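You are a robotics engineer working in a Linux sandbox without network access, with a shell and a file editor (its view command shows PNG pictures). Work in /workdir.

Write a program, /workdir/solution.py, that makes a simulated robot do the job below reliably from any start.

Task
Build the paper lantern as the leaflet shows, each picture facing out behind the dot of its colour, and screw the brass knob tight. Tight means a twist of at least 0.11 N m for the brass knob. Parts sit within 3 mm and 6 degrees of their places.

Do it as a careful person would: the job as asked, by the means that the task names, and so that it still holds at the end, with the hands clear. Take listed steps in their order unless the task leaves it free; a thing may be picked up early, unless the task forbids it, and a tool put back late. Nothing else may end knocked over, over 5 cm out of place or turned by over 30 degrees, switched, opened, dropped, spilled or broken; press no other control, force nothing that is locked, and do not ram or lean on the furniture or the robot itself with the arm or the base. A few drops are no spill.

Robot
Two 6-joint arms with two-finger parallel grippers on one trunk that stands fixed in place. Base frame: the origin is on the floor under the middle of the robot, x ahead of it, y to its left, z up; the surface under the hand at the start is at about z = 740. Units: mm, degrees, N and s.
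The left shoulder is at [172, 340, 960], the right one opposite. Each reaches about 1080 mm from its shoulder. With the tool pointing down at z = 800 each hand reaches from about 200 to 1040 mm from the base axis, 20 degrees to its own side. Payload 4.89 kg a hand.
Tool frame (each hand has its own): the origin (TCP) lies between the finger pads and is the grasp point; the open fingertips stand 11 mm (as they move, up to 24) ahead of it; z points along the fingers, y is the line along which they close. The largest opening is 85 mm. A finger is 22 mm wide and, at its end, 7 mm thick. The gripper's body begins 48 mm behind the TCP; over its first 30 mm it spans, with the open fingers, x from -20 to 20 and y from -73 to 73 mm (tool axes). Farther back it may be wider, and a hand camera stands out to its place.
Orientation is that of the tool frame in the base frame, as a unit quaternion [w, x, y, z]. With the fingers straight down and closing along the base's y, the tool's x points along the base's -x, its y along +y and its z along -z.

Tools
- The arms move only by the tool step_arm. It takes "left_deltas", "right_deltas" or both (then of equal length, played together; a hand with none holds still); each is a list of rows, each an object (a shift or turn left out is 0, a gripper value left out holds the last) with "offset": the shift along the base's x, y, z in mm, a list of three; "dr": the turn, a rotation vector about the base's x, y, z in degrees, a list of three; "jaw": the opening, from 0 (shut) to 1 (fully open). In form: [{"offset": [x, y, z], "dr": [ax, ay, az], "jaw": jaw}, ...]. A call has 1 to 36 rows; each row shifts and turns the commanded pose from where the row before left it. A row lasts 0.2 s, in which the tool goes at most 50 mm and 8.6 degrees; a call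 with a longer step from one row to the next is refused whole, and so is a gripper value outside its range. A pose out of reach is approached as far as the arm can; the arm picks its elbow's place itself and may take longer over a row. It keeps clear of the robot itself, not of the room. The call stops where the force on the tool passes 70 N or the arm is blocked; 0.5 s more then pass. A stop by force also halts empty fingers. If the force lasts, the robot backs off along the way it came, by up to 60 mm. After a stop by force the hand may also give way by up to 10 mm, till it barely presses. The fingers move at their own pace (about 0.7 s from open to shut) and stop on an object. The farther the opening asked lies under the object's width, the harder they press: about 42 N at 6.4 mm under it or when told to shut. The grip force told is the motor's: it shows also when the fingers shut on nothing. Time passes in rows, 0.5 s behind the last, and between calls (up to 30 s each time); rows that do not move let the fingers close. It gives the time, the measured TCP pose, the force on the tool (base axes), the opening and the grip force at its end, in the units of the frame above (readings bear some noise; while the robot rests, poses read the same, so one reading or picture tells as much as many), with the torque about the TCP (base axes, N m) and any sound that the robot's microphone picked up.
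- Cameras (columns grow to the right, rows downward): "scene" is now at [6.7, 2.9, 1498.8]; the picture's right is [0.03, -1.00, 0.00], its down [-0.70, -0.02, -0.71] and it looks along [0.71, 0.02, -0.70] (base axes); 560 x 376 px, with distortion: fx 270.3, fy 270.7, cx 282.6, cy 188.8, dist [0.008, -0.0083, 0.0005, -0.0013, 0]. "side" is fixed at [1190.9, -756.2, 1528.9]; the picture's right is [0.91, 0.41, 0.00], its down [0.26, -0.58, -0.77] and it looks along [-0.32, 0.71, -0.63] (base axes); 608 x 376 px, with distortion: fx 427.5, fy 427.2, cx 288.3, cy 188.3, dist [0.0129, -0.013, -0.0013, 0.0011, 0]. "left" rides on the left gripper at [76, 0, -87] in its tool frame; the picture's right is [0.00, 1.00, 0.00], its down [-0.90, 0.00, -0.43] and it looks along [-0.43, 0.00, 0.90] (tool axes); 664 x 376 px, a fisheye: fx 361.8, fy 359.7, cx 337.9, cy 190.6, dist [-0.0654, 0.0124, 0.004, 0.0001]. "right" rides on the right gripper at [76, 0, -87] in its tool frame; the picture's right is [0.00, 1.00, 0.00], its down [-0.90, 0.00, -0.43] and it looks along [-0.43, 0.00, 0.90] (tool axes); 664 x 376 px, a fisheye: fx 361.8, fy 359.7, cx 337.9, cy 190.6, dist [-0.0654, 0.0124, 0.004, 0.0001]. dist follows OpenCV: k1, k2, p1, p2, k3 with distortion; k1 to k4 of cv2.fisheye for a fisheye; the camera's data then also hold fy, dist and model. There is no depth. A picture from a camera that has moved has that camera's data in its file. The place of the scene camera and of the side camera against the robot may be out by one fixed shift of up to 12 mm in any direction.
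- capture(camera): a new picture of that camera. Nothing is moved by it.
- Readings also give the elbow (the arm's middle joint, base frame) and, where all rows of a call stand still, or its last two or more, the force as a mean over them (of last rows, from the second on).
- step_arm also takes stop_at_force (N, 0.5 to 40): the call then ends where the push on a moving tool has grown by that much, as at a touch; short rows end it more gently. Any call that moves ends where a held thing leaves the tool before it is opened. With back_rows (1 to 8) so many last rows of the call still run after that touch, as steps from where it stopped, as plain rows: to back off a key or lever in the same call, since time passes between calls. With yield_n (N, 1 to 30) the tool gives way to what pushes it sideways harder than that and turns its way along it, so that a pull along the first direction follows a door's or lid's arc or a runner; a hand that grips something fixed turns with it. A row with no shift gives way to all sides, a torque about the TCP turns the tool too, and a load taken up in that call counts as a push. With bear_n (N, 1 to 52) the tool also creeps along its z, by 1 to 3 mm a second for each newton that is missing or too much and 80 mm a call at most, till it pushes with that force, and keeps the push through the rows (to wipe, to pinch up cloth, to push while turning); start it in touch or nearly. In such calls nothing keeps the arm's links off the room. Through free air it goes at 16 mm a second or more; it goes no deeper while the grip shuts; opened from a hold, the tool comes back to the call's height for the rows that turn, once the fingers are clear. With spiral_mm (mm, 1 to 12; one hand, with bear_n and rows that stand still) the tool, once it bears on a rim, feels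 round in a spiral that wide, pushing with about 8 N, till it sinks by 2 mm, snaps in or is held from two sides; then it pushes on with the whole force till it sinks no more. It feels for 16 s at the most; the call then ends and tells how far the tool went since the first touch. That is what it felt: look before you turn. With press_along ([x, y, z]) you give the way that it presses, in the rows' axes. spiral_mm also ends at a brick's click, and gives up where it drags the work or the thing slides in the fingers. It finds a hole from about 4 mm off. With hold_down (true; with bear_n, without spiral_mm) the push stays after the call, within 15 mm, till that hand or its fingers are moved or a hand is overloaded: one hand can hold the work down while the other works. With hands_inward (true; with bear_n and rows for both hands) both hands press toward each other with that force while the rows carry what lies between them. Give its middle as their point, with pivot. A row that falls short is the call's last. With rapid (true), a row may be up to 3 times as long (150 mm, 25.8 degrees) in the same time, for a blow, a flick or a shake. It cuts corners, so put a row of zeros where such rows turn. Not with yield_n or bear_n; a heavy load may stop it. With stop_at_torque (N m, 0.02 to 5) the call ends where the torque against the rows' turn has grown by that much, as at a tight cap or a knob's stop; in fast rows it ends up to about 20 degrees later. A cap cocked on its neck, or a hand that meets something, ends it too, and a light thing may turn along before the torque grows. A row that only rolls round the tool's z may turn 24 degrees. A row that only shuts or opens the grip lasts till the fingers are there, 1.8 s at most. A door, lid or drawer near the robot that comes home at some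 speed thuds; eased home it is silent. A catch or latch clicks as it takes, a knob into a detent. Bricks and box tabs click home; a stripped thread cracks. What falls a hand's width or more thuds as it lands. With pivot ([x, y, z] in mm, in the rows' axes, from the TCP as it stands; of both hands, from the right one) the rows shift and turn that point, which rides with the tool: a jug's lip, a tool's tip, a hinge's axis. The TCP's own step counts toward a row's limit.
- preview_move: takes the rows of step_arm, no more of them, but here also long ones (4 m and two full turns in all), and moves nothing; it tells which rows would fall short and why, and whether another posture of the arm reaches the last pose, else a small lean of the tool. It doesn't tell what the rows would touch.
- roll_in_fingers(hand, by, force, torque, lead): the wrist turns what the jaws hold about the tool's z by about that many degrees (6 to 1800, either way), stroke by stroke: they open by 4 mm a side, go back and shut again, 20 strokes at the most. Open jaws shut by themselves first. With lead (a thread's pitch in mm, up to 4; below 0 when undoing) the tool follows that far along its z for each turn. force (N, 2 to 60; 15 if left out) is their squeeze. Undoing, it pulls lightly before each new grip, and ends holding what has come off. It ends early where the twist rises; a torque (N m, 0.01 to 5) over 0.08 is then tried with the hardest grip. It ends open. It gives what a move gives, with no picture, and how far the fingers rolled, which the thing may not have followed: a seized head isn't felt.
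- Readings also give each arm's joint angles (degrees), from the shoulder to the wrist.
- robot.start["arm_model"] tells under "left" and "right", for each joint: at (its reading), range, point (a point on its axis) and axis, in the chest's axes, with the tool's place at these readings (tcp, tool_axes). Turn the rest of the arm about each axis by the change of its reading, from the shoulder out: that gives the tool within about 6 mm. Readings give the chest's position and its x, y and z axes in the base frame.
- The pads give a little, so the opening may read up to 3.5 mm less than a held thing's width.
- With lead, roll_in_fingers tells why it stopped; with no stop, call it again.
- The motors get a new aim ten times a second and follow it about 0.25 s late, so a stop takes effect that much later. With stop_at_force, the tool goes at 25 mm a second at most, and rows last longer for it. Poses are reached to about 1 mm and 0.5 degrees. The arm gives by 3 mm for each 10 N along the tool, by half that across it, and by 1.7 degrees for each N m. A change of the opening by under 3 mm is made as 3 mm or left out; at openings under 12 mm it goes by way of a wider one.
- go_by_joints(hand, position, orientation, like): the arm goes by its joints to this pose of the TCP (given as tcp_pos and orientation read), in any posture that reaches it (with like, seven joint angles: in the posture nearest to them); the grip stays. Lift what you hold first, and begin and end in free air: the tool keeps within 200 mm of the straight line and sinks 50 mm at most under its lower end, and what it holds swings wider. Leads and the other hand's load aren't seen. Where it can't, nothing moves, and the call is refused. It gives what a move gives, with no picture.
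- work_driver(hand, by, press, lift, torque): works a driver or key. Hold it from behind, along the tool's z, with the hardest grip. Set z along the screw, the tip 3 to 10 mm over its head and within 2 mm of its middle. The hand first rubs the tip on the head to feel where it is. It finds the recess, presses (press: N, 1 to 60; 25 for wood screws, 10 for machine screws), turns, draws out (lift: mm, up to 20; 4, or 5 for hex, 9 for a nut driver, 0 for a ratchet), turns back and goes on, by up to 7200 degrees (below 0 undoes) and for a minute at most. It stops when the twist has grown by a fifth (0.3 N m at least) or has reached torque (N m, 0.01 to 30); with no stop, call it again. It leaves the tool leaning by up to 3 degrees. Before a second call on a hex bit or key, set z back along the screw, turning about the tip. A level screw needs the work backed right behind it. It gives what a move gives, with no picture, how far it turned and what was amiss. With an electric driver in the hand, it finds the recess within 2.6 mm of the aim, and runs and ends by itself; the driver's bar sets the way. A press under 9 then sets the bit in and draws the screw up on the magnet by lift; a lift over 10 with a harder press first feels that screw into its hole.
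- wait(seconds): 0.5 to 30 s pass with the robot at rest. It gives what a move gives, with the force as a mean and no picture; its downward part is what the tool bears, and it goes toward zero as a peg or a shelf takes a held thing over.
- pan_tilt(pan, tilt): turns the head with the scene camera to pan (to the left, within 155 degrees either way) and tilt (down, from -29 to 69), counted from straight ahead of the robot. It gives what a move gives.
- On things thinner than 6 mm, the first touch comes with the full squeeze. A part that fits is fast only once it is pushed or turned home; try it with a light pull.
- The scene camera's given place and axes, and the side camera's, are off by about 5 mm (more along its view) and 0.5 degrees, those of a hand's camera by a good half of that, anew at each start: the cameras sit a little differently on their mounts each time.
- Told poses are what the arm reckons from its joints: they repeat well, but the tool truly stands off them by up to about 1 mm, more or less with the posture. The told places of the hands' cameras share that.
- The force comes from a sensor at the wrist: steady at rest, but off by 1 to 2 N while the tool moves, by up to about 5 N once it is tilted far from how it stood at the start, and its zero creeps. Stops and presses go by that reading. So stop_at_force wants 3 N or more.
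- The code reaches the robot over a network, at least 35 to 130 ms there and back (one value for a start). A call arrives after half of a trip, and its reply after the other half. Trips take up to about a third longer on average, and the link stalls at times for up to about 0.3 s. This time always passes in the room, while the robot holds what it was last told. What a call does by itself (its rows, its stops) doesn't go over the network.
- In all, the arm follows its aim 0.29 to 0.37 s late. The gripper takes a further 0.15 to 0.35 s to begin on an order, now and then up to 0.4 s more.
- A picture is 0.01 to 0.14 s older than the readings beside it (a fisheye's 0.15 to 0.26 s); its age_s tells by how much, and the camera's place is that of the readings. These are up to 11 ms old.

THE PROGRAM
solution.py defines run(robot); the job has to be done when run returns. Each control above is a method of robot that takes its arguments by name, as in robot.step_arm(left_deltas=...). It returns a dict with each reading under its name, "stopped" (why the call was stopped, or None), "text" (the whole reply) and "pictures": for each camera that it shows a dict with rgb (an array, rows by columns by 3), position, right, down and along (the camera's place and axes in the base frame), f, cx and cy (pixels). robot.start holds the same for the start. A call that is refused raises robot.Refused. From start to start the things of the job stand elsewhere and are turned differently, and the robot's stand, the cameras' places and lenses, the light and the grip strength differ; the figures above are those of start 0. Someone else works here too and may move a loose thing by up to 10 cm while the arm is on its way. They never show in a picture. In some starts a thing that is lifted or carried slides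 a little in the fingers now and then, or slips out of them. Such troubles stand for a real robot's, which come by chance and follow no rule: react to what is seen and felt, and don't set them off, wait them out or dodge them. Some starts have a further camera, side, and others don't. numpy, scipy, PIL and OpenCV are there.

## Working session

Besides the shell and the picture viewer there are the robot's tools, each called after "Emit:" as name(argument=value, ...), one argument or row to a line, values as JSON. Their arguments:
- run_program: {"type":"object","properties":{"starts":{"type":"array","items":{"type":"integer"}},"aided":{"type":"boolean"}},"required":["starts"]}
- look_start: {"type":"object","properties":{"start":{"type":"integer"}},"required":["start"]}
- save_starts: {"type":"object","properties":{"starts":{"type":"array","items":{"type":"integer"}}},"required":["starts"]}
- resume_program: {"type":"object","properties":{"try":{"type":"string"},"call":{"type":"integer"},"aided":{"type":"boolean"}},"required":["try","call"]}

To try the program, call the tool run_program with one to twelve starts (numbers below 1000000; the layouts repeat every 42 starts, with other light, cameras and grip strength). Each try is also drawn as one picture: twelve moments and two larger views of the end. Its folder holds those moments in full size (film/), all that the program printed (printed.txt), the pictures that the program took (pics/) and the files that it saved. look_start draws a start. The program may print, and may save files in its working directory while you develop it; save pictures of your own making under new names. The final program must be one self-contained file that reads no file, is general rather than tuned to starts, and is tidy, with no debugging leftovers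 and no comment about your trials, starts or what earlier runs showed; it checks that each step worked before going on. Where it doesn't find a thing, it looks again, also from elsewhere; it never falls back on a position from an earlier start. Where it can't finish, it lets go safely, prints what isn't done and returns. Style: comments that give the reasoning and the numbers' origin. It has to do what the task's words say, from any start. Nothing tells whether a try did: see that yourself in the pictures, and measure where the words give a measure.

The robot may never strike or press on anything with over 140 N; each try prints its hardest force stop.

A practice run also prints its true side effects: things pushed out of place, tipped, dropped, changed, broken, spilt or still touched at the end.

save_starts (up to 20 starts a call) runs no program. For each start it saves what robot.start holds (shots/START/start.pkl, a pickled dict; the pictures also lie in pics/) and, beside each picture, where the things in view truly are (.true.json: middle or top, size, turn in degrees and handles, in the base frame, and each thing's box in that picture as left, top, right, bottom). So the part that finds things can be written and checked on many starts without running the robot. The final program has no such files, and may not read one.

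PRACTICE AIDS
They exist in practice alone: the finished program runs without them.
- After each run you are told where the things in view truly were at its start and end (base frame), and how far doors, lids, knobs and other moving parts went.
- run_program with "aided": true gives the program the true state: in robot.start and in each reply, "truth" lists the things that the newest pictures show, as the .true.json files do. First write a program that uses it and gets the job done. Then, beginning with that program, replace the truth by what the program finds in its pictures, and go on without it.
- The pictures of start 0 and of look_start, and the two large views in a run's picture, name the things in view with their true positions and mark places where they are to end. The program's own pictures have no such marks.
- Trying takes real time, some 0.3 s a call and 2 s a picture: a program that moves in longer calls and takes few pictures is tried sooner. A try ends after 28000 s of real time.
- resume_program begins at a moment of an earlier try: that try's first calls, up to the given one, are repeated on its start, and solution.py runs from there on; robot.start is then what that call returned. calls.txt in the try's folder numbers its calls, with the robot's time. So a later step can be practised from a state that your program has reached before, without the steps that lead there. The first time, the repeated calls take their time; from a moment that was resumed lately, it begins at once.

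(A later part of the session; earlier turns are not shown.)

```bash
cd /workdir/dev; cat hooks.py; cat main.py; cat p_drop.py; cat mk.sh; wc -l src/*
```

```text
CFG=json.load(open('/workdir/dev/cfg.json'))
R=None; STATE={}
def log(*a):
    R.log.write(' '.join(str(x) for x in a)+'\n'); R.log.flush()
def six(D): return '(%.1f %.1f %.1f|%.1f %.1f %.1f)'%(*D[:3,3],*rotvec(D))
KN={k:v for k,v in list(globals().items()) if isinstance(v,Kind)}; NK={v:k for k,v in KN.items()}
def truth_of(thing):
    c=[t for t in R.seen if t['name'].endswith(thing.name.split()[-1] if 'holder' not in thing.name else thing.name)]
    if thing.name.split()[0] in HUES: c=[t for t in c if t['name'].startswith(thing.name.split()[0])]
    if not c: return 'T-'
    t=min(c,key=lambda t:np.linalg.norm(np.array(t['centre'][:2])-thing.pose[:2,3]))
    h={'post':65,'panel':53.8,'frame':5.2,'lid':17.5,'knob':16.5,'candle':25,'chimney':33}.get(thing.kind.name,0)
    return 'T[%s d%s yaw %s/%.0f tilt %s/%.1f]'%(t['name'].split()[0],apply(thing.pose,(0,0,h))-t['centre'],t['yaw'],yaw_of(thing.pose),t['tilt'],tilt_of(thing.pose))
def dump(bench):
    ix=lambda t:bench.things.index(t)
    return dict(things=[(NK[t.kind],t.pose,t.name,t.place.pose,t.place.entry,[ix(s) for s in t.place.supports]) for t in bench.things],walls=bench.walls,area=bench.area,
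        cam=[h.camera_error for h in bench.hands],corr=[h.correction for h in bench.hands],arm=[h.arm_error for h in bench.hands],load=[(ix(h.load),h.grip) if h.load else None for h in bench.hands],
        dots=STATE.get('dots'),undone=list(STATE.get('undone',STEPS)),n=R.n)
def restore(bench,d):
    bench.things=[Thing(KN[k],p) for k,p,*_ in d['things']]; bench.walls=d['walls']; bench.area=d.get('area',(250,1200,-600,600))
    for t,(k,p,n,pp,e,s) in zip(bench.things,d['things']): t.name=n; t.place=Place(pp,e,tuple(bench.things[i] for i in s))
    for h,c,k,l,a in zip(bench.hands,d['cam'],d['corr'],d['load'],d['arm']):
        h.arm_error=a; h.camera_error=c; h.correction=k
        if l: h.load,h.grip=bench.things[l[0]],l[1]
def wrap(name,before=None,after=None):
    f=globals()[name]
    def g(*a,**k):
        t0=time.process_time(); pre=before(*a,**k) if before else None
        try: r=f(*a,**k)
        except Trouble as e: log('   !!',name,type(e).__name__,e); raise
        if after: after(r,pre,time.process_time()-t0,*a,**k)
        return r
    globals()[name]=g
SUP=[]
wrap('refine',after=lambda r,p,dt,*a,**k:SUP.append(r[1]))
def sup():
    s='sup '+' '.join('%.2f'%x for x in SUP[-3:]); SUP.clear(); return s
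wrap('find',after=lambda r,p,dt,kind,*a,**k:log('   find',kind.name,r[0][:3,3],'%.0f score %.2f %.1fs'%(yaw_of(r[0]),r[1],dt)))
wrap('calibrate',after=lambda r,p,dt,h,base,v:log('   cal',h.name,six(h.camera_error),six(r)))
wrap('read_grooves',after=lambda r,p,dt,b,t,v:log('   grooves',t.pose[:3,3],'%.0f'%yaw_of(t.pose),len(v)))
wrap('read_picture',after=lambda r,p,dt,b,t,v:log('   picture',t.pose[:3,3],'%.0f'%yaw_of(t.pose),np.round(r*100),len(v)))
wrap('choose',after=lambda p,_,dt,b,t,seat,later=():log('== choose',t.name,t.pose[:3,3],'later' if later else '',p.hand and '%s lean %.0f cost %.1f %s'%(p.hand.name,np.degrees(np.arcsin(-p.grip[2,0])),p.cost,'SEAT' if p.place is seat else p.goal[:3,3]),'%.1fs'%dt))
wrap('confirm',lambda b,t,v,r:(SUP.clear(),t.pose)[1],lambda r,p,dt,b,t,v,_:log('   confirm',t.name,six(inv(p)@t.pose),sup(),truth_of(t)))
wrap('follow',lambda b,t,v:(SUP.clear(),t.pose)[1],lambda r,p,dt,b,t,v:log('   follow',t.name,r,'moved',six(inv(p)@t.pose),'off',six(inv(t.place.pose)@t.pose),sup(),truth_of(t)))
wrap('measure_grip',lambda b,h,v:(SUP.clear(),h.grip)[1],lambda r,p,dt,b,h,v:log('   grip',h.load.name,six(p@inv(h.grip)),sup(),truth_of(h.load)))
def _lal(v,p,dt,b,_):
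    h=v.hand
    log('   lantern',six(inv(b.all(BASE)[0].pose)@h.correction@b.all(BASE)[0].pose),sup()); pickle.dump(dump(b),open('cap/%04d.state'%R.n,'wb'))
wrap('by_the_base',lambda *a:SUP.clear(),_lal)
_feel=Hand.feel
def feel(s,T,step,force):
    r=_feel(s,T,step,force)
    if s.load: log('      tip err',six(inv(T@inv(s.grip))@s.load.pose))
    return r
Hand.feel=feel
_look=Hand.look
def look(s):
    v=_look(s)
    if STATE.get('dots'): pickle.dump(dump(STATE['bench']),open('cap/%04d.state'%R.n,'wb'))
    return v
Hand.look=look
def checkpoint(bench,*a,**k):
    h=bench.hands[0]; h.play([{}]); pickle.dump(dump(bench),open('state_%04d.pkl'%R.n,'wb')); log('CHECKPOINT',R.n)
if CFG.get('checkpoints'): wrap('install',checkpoint); wrap('screw',checkpoint)
_survey=survey
def survey(bench):
    STATE['bench']=bench
    if CFG.get('resume'):
        d=pickle.load(open(glob.glob('/workdir/runs/'+CFG['resume'])[0],'rb')); restore(bench,d); R.n=d['n']; STATE['dots']=d['dots']; STATE['undone0']=d['undone']
    else: STATE['dots']=_survey(bench)
    return STATE['dots']
if CFG.get('resume'):
    _s=open('/workdir/dev/src/89_job.py').read()
    _s=_s.replace("        install(bench, thing, seat)\n","        if thing.name not in undone: return\n        install(bench, thing, seat)\n").replace("        install(bench, thing, seat, later)","        if 'candle' in undone: install(bench, thing, seat, later)")
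    _s=_s.replace("loose = list(posts)","loose = [p for p in posts if not (base in p.place.supports and any(np.all(np.less(apart(p.pose,k.pose),10)) for k in sockets[:4-undone.count('post')]))]").replace("for socket in sockets:\n","for socket in sockets[4-undone.count('post'):]:\n").replace("bench.all(kind)[0] for kind","bench.all(*kind.forms)[0] for kind")
    exec(_s)
_build=build
def build(bench,dots,undone):
    undone[:]=STATE.get('undone0',undone[:]); STATE['undone']=undone; return _build(bench,dots,undone)
_run=run
def run(robot):
    global R
    R=Logged(robot,False); t0=time.time()
    if CFG.get('patch'): exec(open(CFG['patch']).read(),globals())
    try: _run(R)
    except Exception: print(traceback.format_exc()[-1500:])
    print('calls',R.n,'clock %.0f real %.0f cpu %.0f'%(R.last['clock'],time.time()-t0,time.process_time()))
wrap('has_caught',lambda *a:SUP.clear(),lambda r,p,dt,*a:log('   caught',r,sup()))

wrap('rake',lambda b,t:log('== RAKE',t.name,t.pose[:3,3]),lambda r,p,dt,b,t:log('   raked',t.pose[:3,3],truth_of(t)))
wrap('search',lambda b,t:log('== SEARCH',t.name,t.pose[:3,3]),lambda r,p,dt,b,t:log('   found',NK[t.kind],t.pose[:3,3],truth_of(t)))
wrap('tell_ends',after=lambda r,p,dt,b,t,v:log('   ends tilt %.0f'%tilt_of(t.pose),truth_of(t)))
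wrap('find_post',after=lambda r,p,dt,v,o,a:log('   find_post',len(v),'views score %.2f %.1fs'%(r[1],dt),truth_of(Thing(FALLEN_POST,r[0]))))
wrap('tell_top',after=lambda r,p,dt,b,t:log('   top',truth_of(t)))
"""Development driver: the real sources, plus logging, checkpoints and comparison with the truth."""
import sys,glob,pickle,time,os,traceback,json
sys.path.insert(0,'/workdir/dev')
for _f in sorted(glob.glob('/workdir/dev/src/[1-8]*.py')): exec(compile(open(_f).read(),_f,'exec'))
from devtools import Logged
np.set_printoptions(precision=1,suppress=True,linewidth=170)
exec(open('/workdir/dev/hooks.py').read())
# practice only: let things fall on purpose to try the recovery
import random
rng=random.Random(os.getcwd()[-4:])
TODROP=dict(CFG['drop']); DROPPED=[]
def due(t): return t and TODROP.get(t.name.split()[-1]) and t not in DROPPED and t is STATE.get('now')
def mark(t): TODROP[t.name.split()[-1]]-=1; DROPPED.append(t)
_travel=Bench.travel
def travel(b,hand,T,opening=None):
    t=hand.load
    if due(t):
        mark(t)
        b.park(b.hands[hand is b.hands[0]]); hand.correction=np.eye(4); rows=hand.rows(b.way(hand,T)); k=rng.randrange(max(len(rows)-4,1))
        rows=rows[:k+4][:35]; rows[min(k,31)]['jaw']=min((t.kind.width+9)/85,1); log('DROP',t.name,'row',k); hand.play(rows+[{'jaw':t.kind.shut/85}])
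    return _travel(b,hand,T,opening)
Bench.travel=travel
_feel2=Hand.feel
def feel2(hand,T,step,force):
    t=hand.load
    if force==20 and due(t) and rng.random()<CFG.get('lift',0):
        mark(t); rows=hand.rows([T],5); k=rng.randrange(4,len(rows)); rows[k]['jaw']=min((t.kind.width+9)/85,1); log('DROP',t.name,'lift',k); hand.play(rows+[{},{},{},{'jaw':t.kind.shut/85}])
    return _feel2(hand,T,step,force)
Hand.feel=feel2
_install=install
def install(b,t,seat,later=()):
    if t.name.split()[-1] in CFG['skip']: return
    STATE['now']=t
    try: _install(b,t,seat,later)
    except Trouble as e:
        print('GAVE UP',t.name,e); log('GAVE UP',t.name,e,truth_of(t))
        if t.name in('post','frame','lid') or any(h.load for h in b.hands): raise
        b.unknown=[]; t.pose=shift(2000)@t.pose
screw=inspect=lambda *a:None
#!/bin/bash
# builds the self-contained program
cd /workdir/dev; ./py - <<'P'
import glob,re
s=open('src/00_head.txt').read()+'\n\n\n'.join(open(f).read().strip('\n') for f in sorted(glob.glob('src/[1-8]*.py')))+'\n'
open('/workdir/solution.py','w').write(s); compile(s,'solution.py','exec')
L=s.splitlines(); print(len(L),'lines',len(s),'chars; over 120:',sum(len(l)>120 for l in L))
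P
     9 src/00_head.txt
    87 src/10_geometry.py
   194 src/20_arm.py
   315 src/30_vision.py
   276 src/40_shapes.py
   226 src/50_bench.py
   188 src/60_grips.py
   221 src/70_survey.py
   170 src/75_watch.py
   311 src/80_moves.py
    98 src/85_knob.py
    76 src/89_job.py
  2171 total
```

```bash
cd /workdir/dev; cat src/00_head.txt src/10_geometry.py src/20_arm.py
```

```text
"""Builds the paper lantern in the order of its leaflet and screws the brass knob tight.

Things are found by their colours in the pictures of the hand cameras and then measured by
fitting their edges. The fixed base serves to calibrate both cameras and, while a part is put
in, to correct the arm's told pose. Each part is looked at before it is taken, measured again
in the fingers, felt into its place with a light touch and looked at once more when it stands.
A part that has been moved or has slipped out is searched for and taken anew.
"""

import collections
import contextlib
import functools
import itertools

import cv2
import numpy as np
from scipy import ndimage, optimize
from scipy.spatial.transform import Rotation

# ----------------------------------------------------------------------------
# Poses: 4 x 4 matrices in the base frame, mm and degrees
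# ----------------------------------------------------------------------------

UP = np.array([0.0, 0.0, 1.0])


def shift(x=0.0, y=0.0, z=0.0):
    T = np.eye(4)
    T[:3, 3] = x, y, z
    return T


def turn(x=0.0, y=0.0, z=0.0):
    """The turn with this rotation vector."""
    T = np.eye(4)
    T[:3, :3] = Rotation.from_rotvec([x, y, z], degrees=True).as_matrix()
    return T


def inv(T):
    return np.linalg.inv(T)


def apply(T, points):
    return np.asarray(points, float) @ T[:3, :3].T + T[:3, 3]


def unit(v):
    return v / (np.linalg.norm(v, axis=-1, keepdims=True) + 1e-12)


def rotvec(T):
    return Rotation.from_matrix(T[:3, :3]).as_rotvec(degrees=True)


def yaw_of(T):
    return np.degrees(np.arctan2(T[1, 0], T[0, 0]))


def tilt_of(T):
    return np.degrees(np.arccos(np.clip(T[2, 2], -1, 1)))


def standing(x, y, z, yaw=0.0):
    return shift(x, y, z) @ turn(z=yaw)


def yawed(T, angle):
    """The pose turned about the upright line through its origin."""
    return standing(*T[:3, 3], angle) @ shift(*-T[:3, 3]) @ T


def fingers_down(heading=0.0, lean=0.0):
    """Tool turn with the camera behind the fingers as seen along the heading.

    A positive lean swings the fingertips forward along the heading; the line
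    along which the fingers close stays level."""
    return turn(z=heading) @ turn(y=180.0 - lean)


def between(A, B, share):
    """The pose that lies this share of the straight way from A to B."""
    T = turn(*(share * rotvec(B @ inv(A)))) @ A
    T[:3, 3] = A[:3, 3] + share * (B[:3, 3] - A[:3, 3])
    return T


def apart(A, B):
    """Distance and angle between two poses."""
    return np.linalg.norm(B[:3, 3] - A[:3, 3]), np.linalg.norm(rotvec(B @ inv(A)))


class Trouble(Exception):
    """A step did not go as planned; the text says what was seen or felt."""


# ----------------------------------------------------------------------------
# The arms: kinematics, clearance and paths
# ----------------------------------------------------------------------------

TABLE = 740.0
# Link sizes and joint ranges as in robot.start["arm_model"], without its fixed third joint.
UPPER_ARM, FOREARM, SIDE_STEP, WRIST, TOOL = 425.0, 392.0, 134.0, 100.0, 242.0
# The ranges are cut by 5 degrees, and the elbow keeps a bend so that the arm stays in control.
JOINT_LOW = np.array([-165.0, -90.0, 10.0, -61.0, 25.0, -170.0])
JOINT_HIGH = np.array([165.0, 107.0, 159.0, 268.0, 155.0, 170.0])
MARGIN = 25.0  # kept free round a travelling arm, which cuts its corners
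NEAREST = SIDE_STEP + 50  # nearer to the first axis, the arm would swing wildly
CAMERA_MOUNT = shift(76, 0, -87) @ turn(y=-25.5) @ turn(z=90)


def fingertip(gap):
    """How far the tips stand ahead of the TCP: they swing on 57 mm links, 24 shut and 11 open."""
    return 24.0 - 57.0 + np.sqrt(57.0 ** 2 - (gap / 2 - 6.0) ** 2)


def hand_balls(gap):
    """Balls (x, y, z, radius) in the tool frame that cover the gripper and its camera."""
    tip, half = fingertip(gap), gap / 2
    balls = [(0, 0, z, 42) for z in (-105, -145, -185, -225, -265)]
    balls += [(82, 0, -100, 28), (50, 0, -115, 24)]
    for s in (1, -1):
        balls += [(x, s * (half + 3.5), tip - back, 3.6) for x in (-7.5, 0, 7.5) for back in (3.6, 12, 21)]
        balls += [(0, s * (half + 10), tip - 35, 13), (0, s * (half + 18), tip - 52, 16),
                  (0, s * 52, -66, 22), (0, s * 20, -68, 22)]
    return np.array(balls, float)


def box_balls(half, middle=(0, 0, 0)):
    """Balls that fill a box, to stand for a thing in the hand."""
    radius = min(min(half), 12.0)
    axes = [np.linspace(radius - h, h - radius, int((h - radius) // 10) + 1 + (h > radius)) for h in half]
    return np.array([(*np.add(p, middle), radius) for p in itertools.product(*axes)])


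class Arm:
    """Closed-form kinematics in the elbow-up posture in which the robot starts."""

    def __init__(self, name):
        self.name = name
        self.side = 1 if name == "left" else -1
        self.foot = np.array([60.0, 420.0 * self.side, 960.0])

    def axes(self, swing):
        azimuth = -self.side * swing
        out = np.stack([np.cos(azimuth), np.sin(azimuth), 0 * azimuth], -1)
        return out, -self.side * np.cross(UP, out)

    def forward(self, joints):
        """Tool poses and balls that cover the links, for rows of joint angles."""
        q = np.radians(np.atleast_2d(joints))
        out, inward = self.axes(q[:, 0])
        a, b, c, d, e = (v[:, None] for v in (q[:, 1], q[:, 1] + q[:, 2], q[:, 1] + q[:, 2] - q[:, 3],
                                              q[:, 4], q[:, 5]))
        elbow = self.foot + 7 * inward + UPPER_ARM * (out * np.sin(a) + UP * np.cos(a))
        wrist = elbow + FOREARM * (out * np.sin(b) + UP * np.cos(b))
        ahead = out * np.cos(c) - UP * np.sin(c)
        z = inward * np.cos(d) + self.side * np.cross(ahead, inward) * np.sin(d)
        x = -ahead * np.cos(e) + self.side * np.cross(z, ahead) * np.sin(e)
        knuckle = wrist + (SIDE_STEP - 7) * inward
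        T = np.tile(np.eye(4), (len(q), 1, 1))
        T[:, :3] = np.stack([x, np.cross(z, x), z, knuckle + WRIST * ahead + TOOL * z], -1)
        # Each link: its two ends, its radius and the number of balls.
        links = [(self.foot + 138 * inward, elbow + 131 * inward, 85, 12),
                 (elbow, elbow + 1.08 * (wrist - elbow), 45, 16),
                 (elbow + 20 * inward, elbow + 140 * inward, 62, 4),
                 (wrist - 20 * inward, knuckle, 45, 5),
                 (knuckle - 10 * ahead, knuckle + WRIST * ahead, 42, 4)]
        balls = [np.c_[p + s * (r - p), np.full(len(q), radius)]
                 for p, r, radius, count in links for s in np.linspace(0, 1, count)]
        return T, np.stack(balls, 1)

    def hub(self, T):
        """The wrist's last joint as seen from the arm's foot, and its distance from the first axis."""
        hub = T[..., :3, 3] - TOOL * T[..., :3, 2] - self.foot
        return hub, np.hypot(hub[..., 0], hub[..., 1])

    def joints(self, T, slack=0.0):
        """Joint angles for a tool pose, or None where it is out of reach or range."""
        z, (hub, radius) = T[:3, 2], self.hub(T)
        if radius < NEAREST:
            return None
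        swing = -self.side * np.arctan2(hub[1], hub[0]) - np.arcsin(SIDE_STEP / radius)
        out, inward = self.axes(swing)
        ahead = unit(self.side * np.cross(inward, z))
        wrist = hub - WRIST * ahead
        r, h = wrist @ out, wrist[2]
        cos_elbow = (r * r + h * h - UPPER_ARM ** 2 - FOREARM ** 2) / (2 * UPPER_ARM * FOREARM)
        if abs(cos_elbow) >= 1:
            return None
        elbow = np.arccos(cos_elbow)
        shoulder = np.arctan2(r, h) - np.arctan2(FOREARM * np.sin(elbow), UPPER_ARM + FOREARM * cos_elbow)
        pitch = np.arctan2(-ahead[2], ahead @ out)
        roll = np.arctan2(self.side * np.cross(z, ahead) @ T[:3, 0], -ahead @ T[:3, 0])
        q = np.degrees([swing, shoulder, elbow, shoulder + elbow - pitch, np.arccos(z @ inward), roll])
        return q if np.all((q >= JOINT_LOW - slack) & (q <= JOINT_HIGH + slack)) else None

    def balls(self, joints, tool_balls):
        T, links = self.forward(joints)
        centres = tool_balls[:, :3] @ T[:, :3, :3].transpose(0, 2, 1) + T[:, None, :3, 3]
        radii = np.broadcast_to(tool_balls[:, 3:], centres.shape[:2] + (1,))
        return np.concatenate([links, np.concatenate([centres, radii], -1)], 1)


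class Room:
    """What an arm must keep clear of: solids (pose, half sizes, round or not) and the other arm's balls."""

    def __init__(self, solids, others):
        self.solids = [(inv(T), np.array(half, float), is_round) for T, half, is_round in solids]
        self.others = others

    def clearance(self, balls):
        """The least gap for each set of balls."""
        return self.gaps(balls).min(1)

    def gaps(self, balls):
        centres, radii = balls[..., :3], balls[..., 3]
        squares = ((centres ** 2).sum(-1)[..., None] + (self.others[:, :3] ** 2).sum(-1)
                   - 2 * centres @ self.others[:, :3].T)
        gap = (np.sqrt(np.maximum(squares, 0)) - self.others[:, 3]).min(-1)
        for into, half, is_round in self.solids:
            gap = np.minimum(gap, distance_to_solid(apply(into, centres), half, is_round))
        return gap - radii


def distance_to_solid(points, half, is_round):
    """From points in its own frame to a box or an upright cylinder; below 0 inside."""
    over = np.abs(points) - half
    if is_round:
        over = np.stack([np.hypot(points[..., 0], points[..., 1]) - half[0], over[..., 2]], -1)
    return np.sqrt((np.maximum(over, 0) ** 2).sum(-1)) + np.minimum(over.max(-1), 0)


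def joint_line(a, b, step):
    # The roll moves nothing far from the tool, so it counts for a quarter.
    count = int(np.max(np.abs(b - a) * [1, 1, 1, 0.6, 0.5, 0.25]) / step) + 2
    return np.linspace(a, b, count)


def way_up(arm, T, tool_balls, room):
    """Joint angles along the line straight up from a pose, for as long as that gains room up to the margin."""
    heights = np.arange(0, 81, 10)
    line = list(itertools.takewhile(lambda q: q is not None, (arm.joints(shift(z=z) @ T, 2.0) for z in heights)))
    if not line:
        return []
    gaps = np.minimum(room.clearance(arm.balls(line, tool_balls)), MARGIN)
    return line[:np.argmax(gaps - 0.1 * heights[:len(line)]) + 1]


def find_path(arm, start, goal, tool_balls, room):
    """Joint angles to pass through from start to goal, or None.

    Where an end lies nearer to something than the margin, the gap has to grow
    from there. A blocked straight way is bent by one or two points, raised
    ones first."""
    ends = room.clearance(arm.balls([start, goal], tool_balls))
    rearmost = min(260, *arm.forward([start, goal])[0][:, 0, 3]) - 20  # the fingers stay well before the trunk

    def free(a, b):
        q = joint_line(a, b, 1.2)
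        need = MARGIN
        for end, gap in zip((start, goal), ends):
            need = np.minimum(need, gap - 1.5 + 0.8 * np.abs(q - end)[:, :3].max(1))
        tools = arm.forward(q)[0]
        return (arm.hub(tools)[1].min() >= NEAREST and tools[:, 0, 3].min() >= rearmost
                and np.all(room.clearance(arm.balls(q, tool_balls)) >= need))

    if free(start, goal):
        return [goal]

    def lifted(q, by):
        # Lifting the shoulder raises the hand; the wrist takes the turn back.
        return np.clip(q + [0, -by, 0, -by, 0, 0], JOINT_LOW, JOINT_HIGH)

    rng = np.random.default_rng(0)
    options = []
    for by in (3, 6, 9, 13, 18, 24, 30):
        options += [[lifted((start + goal) / 2, by)], [lifted(start, by), lifted(goal, by)],
                    [lifted(start, by)], [lifted(goal, by)]]
    for spread in np.linspace(0.3, 1.5, 150):
        options.append([np.clip(lifted(start + share * (goal - start), rng.uniform(0, 30))
                                + spread * rng.normal(0, [12, 8, 15, 15, 8, 10]), JOINT_LOW, JOINT_HIGH)
                        for share in np.sort(rng.uniform(0, 1, rng.integers(1, 3)))])
    for points in options:
        way = [start, *points, goal]
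        if all(free(a, b) for a, b in zip(way, way[1:])):
            return way[1:]
    return None
```

```bash
cd /workdir/dev; cat src/40_shapes.py src/50_bench.py
```

```text
# ----------------------------------------------------------------------------
# The kit. Sizes are measured in close pictures; each origin is the middle of the thing's underside.
# ----------------------------------------------------------------------------

PITCH = 48.0  # from the lantern's axis to the middle of a side
BASE_TOP = 17.5
SOCKET_DEPTH = 10.5
DOT = (58.6, 0.0, BASE_TOP + 0.5)
QUARTERS = [turn(z=a) for a in (0, 90, 180, 270)]
SOCKETS = [T @ shift(-PITCH, -PITCH, 7) for T in QUARTERS]  # in the base's frame; grooves face the next posts
POST_SLOTS = [shift(0, y, 7) for y in (-75, -25, 25, 75)]  # in the holder's frame
PANEL_SLOTS = [shift(x, 0, 6) for x in (-54, 54)]
BOARD = shift(0, -21.5, 135) @ turn(x=-30)  # the middle of the leaflet's face on its stand


class Kind:
    """What is known of a kind of thing.

    solids (pose, half sizes, round or not) cover it. patches (height over the
    table, materials, distance to the outline) tell how it looks from above when
    it rests there in the pose `rest`; that look repeats after `period` degrees."""

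    def __init__(self, name, shape, solids, patches=(), period=90, rest=np.eye(4)):
        self.name, self.shape, self.solids = name, shape, solids
        self.patches, self.period, self.rest = patches, period, rest
        self.radius = max(np.abs(apply(rest @ T, CORNERS * half)[:, :2]).max() for T, half, _ in solids)
        self.upright, self.forms = self, [self]
        self.half_turn = inv(rest) @ turn(z=180) @ rest  # on the table; it swaps the ends of a thing that lies

    def on_its_side(self, middle, height, patches=(), pitch=0, roll=0):
        """The same kind lying along x with its middle at that height."""
        rest = shift(z=height) @ turn(y=90 + pitch) @ turn(z=roll) @ shift(z=-middle)
        lying = Kind(self.name, self.shape, self.solids, patches, 360, rest)
        lying.upright, lying.forms = self, self.forms
        self.forms.append(lying)
        return lying


def cuboid(half_x, half_y, low, high, x=0.0, y=0.0, is_round=False):
    return shift(x, y, (low + high) / 2), np.array([half_x, half_y, (high - low) / 2]), is_round


def cylinder(radius, low, high):
    return cuboid(radius, radius, low, high, is_round=True)


def oblong(half_x, half_y):
    return lambda x, y: np.maximum(abs(x) - half_x, abs(y) - half_y)


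def disc(radius):
    return lambda x, y: np.hypot(x, y) - radius


def repeated(shape, turns=QUARTERS):
    return functools.reduce(lambda whole, T: whole.add(shape, T), turns, Shape())


def base_kind():
    shape = repeated(Shape().mark(rectangle(6, 6, BASE_TOP, PITCH, PITCH)).mark(circle(5.55, DOT[2], DOT[0])))
    shape.box(66, 66, 2, BASE_TOP).lathe([(0, BASE_TOP), (23.3, BASE_TOP), (23.3, 25.5), (19.7, 25.5), (19.7, 25)])
    ring = repeated(Shape().block(1.45, 5.6, BASE_TOP, 25.5, 21.3), [turn(z=a) for a in range(0, 360, 30)])
    shape.add(ring)
    return Kind("base", shape, [cuboid(66, 66, 0, BASE_TOP), cylinder(23.3, 0, 25.5)],
                [(BASE_TOP, ["slate"], oblong(66, 66))])


def leaflet_kind():
    shape = Shape(8.0).add(Shape(8.0).box(210, 1.5, -150, 150, y=1.5), BOARD)
    solids = [(BOARD @ shift(y=1.5), np.array([210, 2, 150]), False), cuboid(168, 97, 0, 6),
              cuboid(125, 55, 0, 110, y=42), cuboid(125, 30, 0, 230, y=52)]
    # Only the board's lower edge lies in the same place on the table from wherever it is seen.
    edge = (5, ["white"], lambda x, y: np.where(y < -66, np.maximum(abs(x) - 210, -96 - y), np.inf))
    return Kind("leaflet", shape, solids, [edge], 360)


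SHAFT = Shape().box(8.9, 8.9, 11, 121)
TENONS = (Shape().box(5, 5, 2, 11).box(4.5, 4.5, 121, 127).mark(rectangle(2.4, 2.4, 130)).block(3, 3, 127, 130)
          .block(8.9, 8.9, 11, 121))


def post_kind(grooves=QUARTERS[:2]):
    """Its grooves face along its x and y; tenons stand out at both ends."""
    groove = Shape().mark([(9, 2.7, 16), (9, 2.7, 121), (9, -2.7, 121), (9, -2.7, 16)], (1, 0, 0))
    return Kind("post", repeated(groove, grooves).add(SHAFT).add(TENONS),
                [cuboid(9, 9, 0, 121), cuboid(4.5, 4.5, 121, 130)], period=360 if grooves else 90)


RIM = Shape().box(42.5, 2.1, 0, 107.6)
WINDOWS = repeated(Shape().mark([(36.3, 2.1, 6), (36.3, 2.1, 96), (-36.3, 2.1, 96), (-36.3, 2.1, 6)], (0, 1, 0)),
                   QUARTERS[::2])


def panel_kind():
    """Its picture faces along its -y."""
    return Kind("panel", Shape().add(RIM).add(WINDOWS), [cuboid(42.5, 2.1, 0, 108)], period=360)


def frame_kind():
    side = Shape().mark(rectangle(5, 5, 10.5, PITCH, PITCH)).block(11, 60, 0, 10.5, 49)
    for x, s in ((60, 1), (38, -1)):
        side.line((x, -x, 10.5), (x, x, 10.5), UP, (s, 0, 0)).line((x, -x, 0), (x, x, 0), -UP, (s, 0, 0))
    return Kind("frame", repeated(side), [(T @ shift(49, 0, 5.5), np.array([11, 60, 5.5]), False) for T in QUARTERS],
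                [(10.5, ["dark wood"], lambda x, y: abs(np.maximum(abs(x), abs(y)) - 49) - 11)])


def lid_kind():
    slots = Shape()
    for x in (22, 28, 34):
        slots.mark(rectangle(1.15, 14, 12, x))
    shape = repeated(slots).box(42, 42, 7.3, 12).box(13, 13, 12, 25).lathe([(2.9, 25), (2.9, 34), (0, 34)], 12)
    return Kind("lid", shape, [cuboid(42, 42, 0, 12), cuboid(13, 13, 12, 25), cylinder(3, 25, 35)],
                [(12, ["pale wood"], oblong(42, 42))])


def knob_kind():
    shape = repeated(Shape().block(8.7, 8.7, 0, 12).block(5.5, 5.5, 18, 26), [np.eye(4), turn(z=45)])
    shape.add(Shape(2.0).lathe([(0, 0), (12.4, 0), (12.4, 12), (4.5, 12), (4.8, 14), (8.6, 18), (10.2, 21),
                                (9.3, 24), (7.7, 27), (4, 30), (0, 33)], 28))
    return Kind("knob", shape, [cylinder(12.4, 0, 12), cylinder(10, 12, 33)], [(12, ["brass"], disc(13))], 0)


BASE, LEAFLET, POST, PANEL, FRAME, LID, KNOB = (make() for make in (
    base_kind, leaflet_kind, post_kind, panel_kind, frame_kind, lid_kind, knob_kind))
PLAIN_POST = post_kind(grooves=())  # stands for a post until its grooves have been seen
CANDLE = Kind("candle", Shape().lathe([(0, 0), (19.1, 0), (19.1, 31.8), (0, 31.8)]).block(13, 13, 0, 31.8)
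              .lathe([(2.9, 31.8), (4, 37.5), (0.5, 50)], 12),
              [cylinder(19, 0, 32), cylinder(4, 32, 50)], [(32, ["white"], disc(19))], 0)
CHIMNEY = Kind("chimney", Shape().lathe([(24.2, 0), (27.5, 0), (27.5, 66), (24.2, 66), (24.2, 65)]),
               [cylinder(27.5, 0, 66)], [(66, ["glass", "white"], lambda x, y: abs(np.hypot(x, y) - 25.8) - 2.5)], 0)
LYING_KNOB = KNOB.on_its_side(16.5, 11.2, KNOB.patches, 13)  # it lies on collar and bulb, its tip 13 degrees down
LYING_CANDLE = CANDLE.on_its_side(16, 19, [(28, ["white"], disc(17))])
LYING_CHIMNEY = CHIMNEY.on_its_side(33, 27.5, [(40, ["glass", "white"], disc(27))])
FALLEN_POST = PLAIN_POST.on_its_side(66, 9)
FALLEN_PANEL = PANEL.on_its_side(53.8, 2.1, roll=-90)
POST_HOLDER = Kind("post holder", Shape().box(22, 100, 0, 17.5), [cuboid(22, 100, 0, 18)],
                   [(17, ["holder", "pale wood", "dark wood"], oblong(22, 100)),
                    (110, ["dark wood"], lambda x, y: np.maximum(abs(x), abs(abs(abs(y) - 50) - 25)) - 9)], 180)
PANEL_HOLDER = Kind("panel holder", Shape().box(108, 24, 0, 27.5), [cuboid(108, 24, 0, 28)],
                    [(27, ["holder", "pale wood"], oblong(108, 24))], 180)
# For each holder: the parts that it takes, its slots and their depth.
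HOLDERS = {POST_HOLDER: (POST, POST_SLOTS, 10.5), PANEL_HOLDER: (PANEL, PANEL_SLOTS, 21.5)}


def filled(holder, parts):
    """The kind of a holder with these parts (kind, pose in the holder's frame) standing in it."""
    shape = Shape().add(holder.shape)
    for kind, T in parts:
        shape.add(kind.shape, T)
    return Kind(holder.name, shape, holder.solids, holder.patches, holder.period)


# ----------------------------------------------------------------------------
# Finding things on the table
# ----------------------------------------------------------------------------

CELL = 3.0


def likely_places(kind, views, blocks, area, count):
    """The places in an area (x from, to, y from, to) where the pictures best match the kind's patches of colour."""
    cells = int(1.42 * kind.radius / CELL) + 6
    x, y = np.meshgrid(*(np.arange(low - cells * CELL, high + cells * CELL, CELL)
                         for low, high in (area[:2], area[2:])), indexing="ij")
    plans = []
    for z, materials, _ in kind.patches:
        points = np.stack([x.ravel(), y.ravel(), np.full(x.size, TABLE + z)], -1)
        total, number = np.zeros(x.size), np.full(x.size, 0.15)
        for view in views:
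            seen = view.shows(points, blocks)
            total[seen] += view.shares(points[seen], materials)
            number[seen] += 1
        plans.append((total / number).reshape(x.shape).astype(np.float32))
    across = CELL * (np.mgrid[-cells:cells + 1, -cells:cells + 1].transpose(1, 2, 0) @ np.eye(2, 3))
    yaws = np.arange(0, kind.period, 4.0) if kind.radius > 35 else [0.0]
    scores = np.zeros((len(yaws), *x.shape), np.float32)
    for k, yaw in enumerate(yaws):
        for plan, (_, _, distance) in zip(plans, kind.patches):
            gap = distance(*apply(turn(z=-yaw), across).transpose(2, 0, 1)[:2])
            inside, around = gap < 0, (gap > 4) & (gap < 14)
            scores[k] += cv2.filter2D(plan, -1, inside / inside.sum() - around / around.sum()) / len(plans)
    best, places = np.pad(scores.max(0)[cells:-cells, cells:-cells], cells, constant_values=-1), []
    for _ in range(count):
        i, j = np.unravel_index(best.argmax(), best.shape)
        places.append((standing(x[i, j], y[i, j], TABLE, yaws[scores[:, i, j].argmax()]), best[i, j]))
        best[np.hypot(x - x[i, j], y - y[i, j]) < max(0.5 * kind.radius, 20)] = -1
    return places


def settle(kind, views, guesses, reach, blocks):
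    """From rough poses on the table to the fitted pose and its support."""
    views = [view for view in views if view.inside(view.pixels(guesses[0][:3, 3]), -150)]
    if not views:
        return guesses[0], 0.0
    pose = sweep(kind.shape, views, guesses, reach, blocks)
    return refine(kind.shape, views, pose, [3, 3, 0, 0, 0, 3 * (kind.period > 0)], blocks, shift(*pose[:3, 3]))


def find(kind, views, blocks, area):
    """The pose at which colours and edges speak most for a thing of this kind, and how much (0 to 1)."""
    turns = [0] if not kind.period else range(0, 360, 15) if kind.radius < 35 else (0, -1.5, 1.5, -3, 3)
    slides = (0, -45, 45, -90, 90) if kind is LEAFLET else (0,)  # its colour says little about where it ends
    places = likely_places(kind, views, blocks, area, 5)
    best = places[0][0], 0.0
    for T, colour in places:
        if colour > max(best[1], 0.08):
            guesses = [T @ shift(x) @ turn(z=a) @ kind.rest for x in slides for a in turns]
            pose, support = settle(kind, views, guesses, 6 + 0.12 * kind.radius, blocks)
            best = max(best, (pose, colour * support), key=lambda option: option[1])
    return best


# ----------------------------------------------------------------------------
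# Finding a post or panel that has fallen and may lean anyhow
# ----------------------------------------------------------------------------

# Its materials and the kinds that share them; points (from its middle) on it and beside it, and what those beside it
# count; the edges of its body and the turns round its length that colour cannot tell; the edges that tell its ends.
Signs = collections.namedtuple("Signs", "materials lookalikes on beside weight body rolls ends")
GRID = np.mgrid[-1:1:5j, 0:1, -1:1:6j].reshape(3, -1).T
SIGNS = {
    FALLEN_POST: Signs(["dark wood"], (POST, PANEL, FRAME, LEAFLET),
                       [point for z in np.linspace(-55, 55, 11) for point in circle(5.7, z, count=4)]
                       + [(0, 0, -62), (0, 0, 62)] * 4, [(0, 0, -70), (0, 0, 70)], 0.2,
                       SHAFT, range(0, 90, 15), TENONS),
    FALLEN_PANEL: Signs(["pale wood", "white", "glass", "brass", "other"], (PANEL, LID, CANDLE, CHIMNEY, LEAFLET),
                        GRID * (40, 0, 51), GRID[abs(GRID).max(1) == 1] * (47, 0, 58), 0.7, RIM, [0], WINDOWS),
}


def telltale(view, materials, lookalikes):
    """For each pixel: 1 if it shows one of the materials, -1 if not, and 0 where a finger or a lookalike is seen."""
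    known = [(T, half + 2) for thing in lookalikes for T, half, _ in thing.solids]
    floor = view.on_level(np.indices(view.size).T.reshape(-1, 2), TABLE)
    free = ~hidden(floor, view.pose[:3, 3], known + view.blocks).reshape(view.size[::-1])
    return np.pad(np.float32(free * (2 * sum(view.materials[name] for name in materials) - 1))[1:-1, 1:-1], 1)


def likely_middle(signs, views, others, area):
    """The pose of the middle at which the pictures best agree on a thing's colours; each of them gives about a vote."""
    lookalikes = [thing for thing in others if thing.kind.upright in signs.lookalikes]
    maps, rng = [telltale(view, signs.materials, lookalikes) for view in views], np.random.default_rng(0)

    def votes(points):
        total = 0
        for view, values in zip(views, maps):
            u, v = np.moveaxis(np.clip(view.pixels(points) + 0.5, 0, view.size - 1).astype(int), -1, 0)
            total = total + values[v, u]
        return np.where(points[..., 2] > TABLE, total, -len(views))

    grid = np.mgrid[area[0]:area[1]:6, area[2]:area[3]:6, TABLE + 5:TABLE + 140:6].reshape(3, -1).T
    # Three points, two at the ends and one at a side, give a pose. Threes of the likeliest
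    # points are tried, then again and again threes near the best of them.
    threes = grid[np.argsort(-votes(grid))[(2500 * rng.random((3000, 3)) ** 2).astype(int)]]
    for spread in (20, 17, 13, 9, 6, 4, 3, 2, 1):
        foot, top, side = threes.transpose(1, 0, 2)
        middles, z, y = (foot + top)[:, None] / 2, unit(top - foot), unit(np.cross(top - foot, side - foot))
        axes = np.stack([np.cross(y, z), y, z], 1)
        scores = votes(middles + signs.on @ axes).mean(1) - signs.weight * votes(middles + signs.beside @ axes).mean(1)
        best = np.argsort(-scores)[:40]
        threes = np.repeat((middles + [(0, 0, -55), (0, 0, 55), (55, 0, 0)] @ axes)[best], 25, 0)
        threes += spread * rng.random((1000, 1, 1)) * rng.normal(size=(1000, 3, 3))
    pose = shift(*middles[best[0], 0])
    pose[:3, :3] = axes[best[0]].T
    return pose, scores.max()


def fit_fallen(kind, views, middle, blocks):
    """From the rough pose of its middle to the fitted pose and its support. Which end is which is left open."""
    signs, length = SIGNS[kind], -2 * kind.rest[0, 3]
    pose, support = max((refine(signs.body, views, middle @ turn(z=roll) @ shift(z=-length / 2), [3, 3, 5, 3, 3, 10],
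                                blocks, middle, reaches=(6, 5, 4, 3, 2, 1.5)) for roll in signs.rolls),
                        key=lambda fit: fit[1])
    # The upper face is to be the same as in the resting pose.
    turns = QUARTERS if kind is FALLEN_POST else QUARTERS[::2]
    return max((pose @ T for T in turns), key=lambda T: T[2, :3] @ kind.rest[2, :3]), support
# ----------------------------------------------------------------------------
# The hands, and what is known to stand on the table
# ----------------------------------------------------------------------------

OPEN = 85.0
LOW_THINGS = TABLE + 55  # free travel stays above this, so a small part that was moved unseen is not hit


class Lost(Trouble):
    """A part is not in the fingers, or not where it was last seen."""


class Hand:
    """An arm with its gripper and camera, and their latest readings."""

    def __init__(self, robot, name):
        self.robot, self.name, self.arm = robot, name, Arm(name)
        # The told poses are off: the camera's on its mount, the arm's as a whole, and with its posture.
        self.camera_error, self.arm_error, self.correction = np.eye(4), np.eye(4), np.eye(4)
        self.parking = shift(330, 430 * self.arm.side, 1130) @ fingers_down()  # high up beside the trunk
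        self.load, self.grip = None, None  # the thing in the fingers, and the tool's pose in its frame
        self.read(robot.start)

    def read(self, reply):
        w, x, y, z = reply[f"{self.name}_orientation"]
        self.told = shift(*reply[f"{self.name}_tcp_pos"])
        self.told[:3, :3] = Rotation.from_quat([x, y, z, w]).as_matrix()
        self.joints = np.delete(reply[f"{self.name}_joint angles"], 2)
        self.gap = reply[f"{self.name}_finger_gap"]
        self.torque = np.array(reply[f"{self.name}_wrist_torque"])

    @property
    def pose(self):
        return self.correction @ self.arm_error @ self.told

    def play(self, rows, **options):
        """Run rows in calls of the greatest length; gives why they were stopped, or None."""
        for first in range(0, len(rows), 36):
            reply = self.robot.step_arm(**{f"{self.name}_deltas": rows[first:first + 36]}, **options)
            self.read(reply)
            if self.load:
                self.load.pose = self.pose @ inv(self.grip)
                if not self.holds(self.load):
                    thing, self.load = self.load, None
                    raise Lost(f"the {thing.name} has left the fingers")
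            if reply["stopped"]:
                return reply["stopped"]
        return None

    def holds(self, thing):
        """Whether the opening is the thing's width; the pads give by up to 3.5 mm."""
        return -min(3.8, thing.kind.width / 2) < self.gap - thing.kind.width < 2.5

    def rows(self, poses, step=45.0, angle=8.0):
        """Rows that lead through the poses; they start from the measured pose, which takes out its error."""
        rows = []
        for A, B in zip([self.pose, *poses], poses):
            count = int(max(np.divide(apart(A, B), (step, angle)))) + 1
            rows += [{"offset": list((B[:3, 3] - A[:3, 3]) / count), "dr": list(rotvec(B @ inv(A)) / count)}
                     for _ in range(count)]
        return rows

    def move(self, *poses, step=45.0, opening=None):
        """Go through free air, and come to rest for a picture."""
        rows = self.rows(poses, step) + [{}, {}]
        if opening is not None:
            rows[0]["jaw"] = opening / OPEN
        stopped = self.play(rows)
        if stopped or apart(self.pose, poses[-1])[0] > 12:
            raise Trouble(f"the {self.name} arm did not get through: {stopped}")

    def feel(self, T, step, force):
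        """Go straight to a pose unless something is touched; gives whether it was."""
        return bool(self.play(self.rows([T], step, 2.0) + [{}], stop_at_force=force))

    def rise(self, by):
        """Go straight up, as far as the arm can."""
        while by > 0 and self.arm.joints(shift(z=by) @ self.pose, 3.0) is None:
            by = max(by - 5, 0)
        self.move(shift(z=by) @ self.pose, step=12)

    def jaw(self, opening):
        self.play([{"jaw": opening / OPEN}])

    def look(self):
        return View(self.robot.capture(camera=self.name)["pictures"][self.name], self)

    def balls(self, opening=0.0):
        load = [filling(self.load.kind, inv(self.grip))] if self.load else []
        return np.concatenate([hand_balls(max(self.gap, opening)), *load])


def filling(kind, pose):
    """Balls that fill a thing of this kind at this pose."""
    return np.concatenate([np.c_[apply(pose @ T, balls[:, :3]), balls[:, 3]]
                           for T, half, _ in kind.solids for balls in [box_balls(half)]])


# Where a thing can be put: its pose there, how deep it sinks into the fit, and the things that form the fit.
Place = collections.namedtuple("Place", "pose entry supports")


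class Thing:
    def __init__(self, kind, pose, place=None):
        self.kind, self.pose, self.name = kind, pose, kind.name
        self.place = place or Place(pose, 0.0, ())
        self.faint = 0.0  # so much less is asked of its edges where they have proved hard to see
        self.failed_grips = []

    def rest_in(self, place):
        self.pose, self.place = place.pose, place
        if tilt_of(place.pose) < 45:
            self.kind = self.kind.upright

    @property
    def whereabouts(self):
        """Its place, with the pose in which it was last seen."""
        return self.place._replace(pose=self.pose)

    @property
    def solids(self):
        return [(self.pose @ T, half, is_round) for T, half, is_round in self.kind.solids]

    @property
    def blocks(self):
        return [(self.pose @ T, half) for T, half in self.kind.shape.blocks]

    @property
    def heights(self):
        """Its lowest and its highest point."""
        z = [apply(T, CORNERS * half)[:, 2] for T, half, _ in self.solids]
        return np.min(z), np.max(z)


def slab(top):
    return cuboid(750, 900, 0, top, x=950)


def aimed(point, distance, heading, lean, sideways=0.0):
    """The tool pose from which the camera sees a point at that distance, in the middle or so far aside."""
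    T = fingers_down(heading, lean)
    return shift(*point - apply(T @ CAMERA_MOUNT @ turn(y=sideways), (0, 0, distance))) @ T


class Bench:
    """The two hands and the things round them. One hand works while the other is parked."""

    def __init__(self, robot):
        self.hands = [Hand(robot, "left"), Hand(robot, "right")]
        self.things = []
        self.area, self.walls = None, []  # of the table, and beside it
        self.unknown = []  # solids that stand for what has not been looked at yet
        self.views = []  # the pictures of the table as it was found

    def all(self, *kinds):
        return [thing for thing in self.things if thing.kind in kinds]

    def blocks(self, *without):
        return [block for thing in self.things if thing not in without for block in thing.blocks]

    def room(self, hand, *without, floor=TABLE - 1.5):
        other = self.hands[hand is self.hands[0]]
        solids = [solid for thing in self.things if thing not in without for solid in thing.solids]
        return Room([slab(floor), *self.walls, *self.unknown, *solids],
                    other.arm.balls(other.arm.joints(other.parking), hand_balls(OPEN))[0])

    def way(self, hand, T, opening=0.0):
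        """Tool poses along a free way to T, or None. It leaves and enters tight spots from straight above."""
        room, balls = self.room(hand, hand.load, floor=LOW_THINGS), hand.balls(opening)
        up = way_up(hand.arm, hand.pose, balls, room) or [hand.joints]
        down = way_up(hand.arm, T, balls, room)[::-1]
        across = find_path(hand.arm, up[-1], down[0], balls, room) if down else None
        if across is None:
            return None
        corners, poses = up + across + down[1:], []
        for a, b in zip(corners, corners[1:]):
            distance, angle = apart(*hand.arm.forward([a, b])[0])
            count = int(max(np.abs(b - a).max() / 7, distance / 38, angle / 7)) + 2
            poses += list(hand.arm.forward(np.linspace(a, b, count))[0][1:])
        return poses[:-1] + [T]

    def park(self, hand):
        if apart(hand.pose, hand.parking)[0] > 20:
            way = self.way(hand, hand.parking)
            if way is None:
                raise Trouble(f"the {hand.name} arm finds no free way back")
            hand.move(*way)

    def travel(self, hand, T, opening=None):
        """Take a hand to a pose round all that is known; gives whether there was a way."""
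        self.park(self.hands[hand is self.hands[0]])
        hand.correction = np.eye(4)
        way = self.way(hand, T, opening or 0.0)
        if way:
            hand.move(*way, opening=opening)
        return bool(way)

    def viewpoints(self, hand, poses):
        """Those of the poses that the open hand reaches with room to spare."""
        reached = [(T, q) for T in poses for q in [hand.arm.joints(T)] if q is not None]
        if not reached:
            return []
        balls = hand.arm.balls([q for _, q in reached], hand_balls(OPEN))
        gaps = self.room(hand, floor=LOW_THINGS).clearance(balls)
        return [T for (T, _), gap in zip(reached, gaps) if gap > 25]

    def look_at(self, points, normals, distance, *without, tried=()):
        """A picture from where the most of these surface points show most squarely, and not as in those tried."""
        blocks, options = self.blocks(*without), []
        poses = [aimed(points.mean(0), *aim) for aim in itertools.product(
            (distance, 1.3 * distance), range(0, 360, 20), (-40, -25, -10, 5, 20, 35), (-20, 0, 20))]
        for hand in self.hands:
            for T in self.viewpoints(hand, poses):
                camera = T @ CAMERA_MOUNT
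                x, y, z = apply(inv(camera), points).T
                # The picture spans about 50 degrees to each side and 29 up and down.
                seen = (abs(x) < z) & (abs(y) < 0.48 * z) & ~hidden(
                    points, camera[:3, 3], blocks + [(T @ B, half) for B, half in finger_blocks(OPEN)])
                facing = np.clip((unit(camera[:3, 3] - points) * normals).sum(1), 0, 0.7)
                repeats = sum(apart(view.pose, camera)[0] < 0.4 * distance for view in tried)
                effort = 1 + apart(hand.pose, T)[0] / 4000 + apart(hand.pose, T)[1] / 1000 + 10 * repeats
                options.append((np.sum(seen * facing / np.sqrt(abs(z))) / effort, hand, T))
        for _, hand, T in sorted(options, key=lambda option: -option[0])[:20]:
            if self.travel(hand, T, OPEN):
                return hand.look()
        raise Trouble("no camera can be brought to look at " + str(np.round(points.mean(0))))
```

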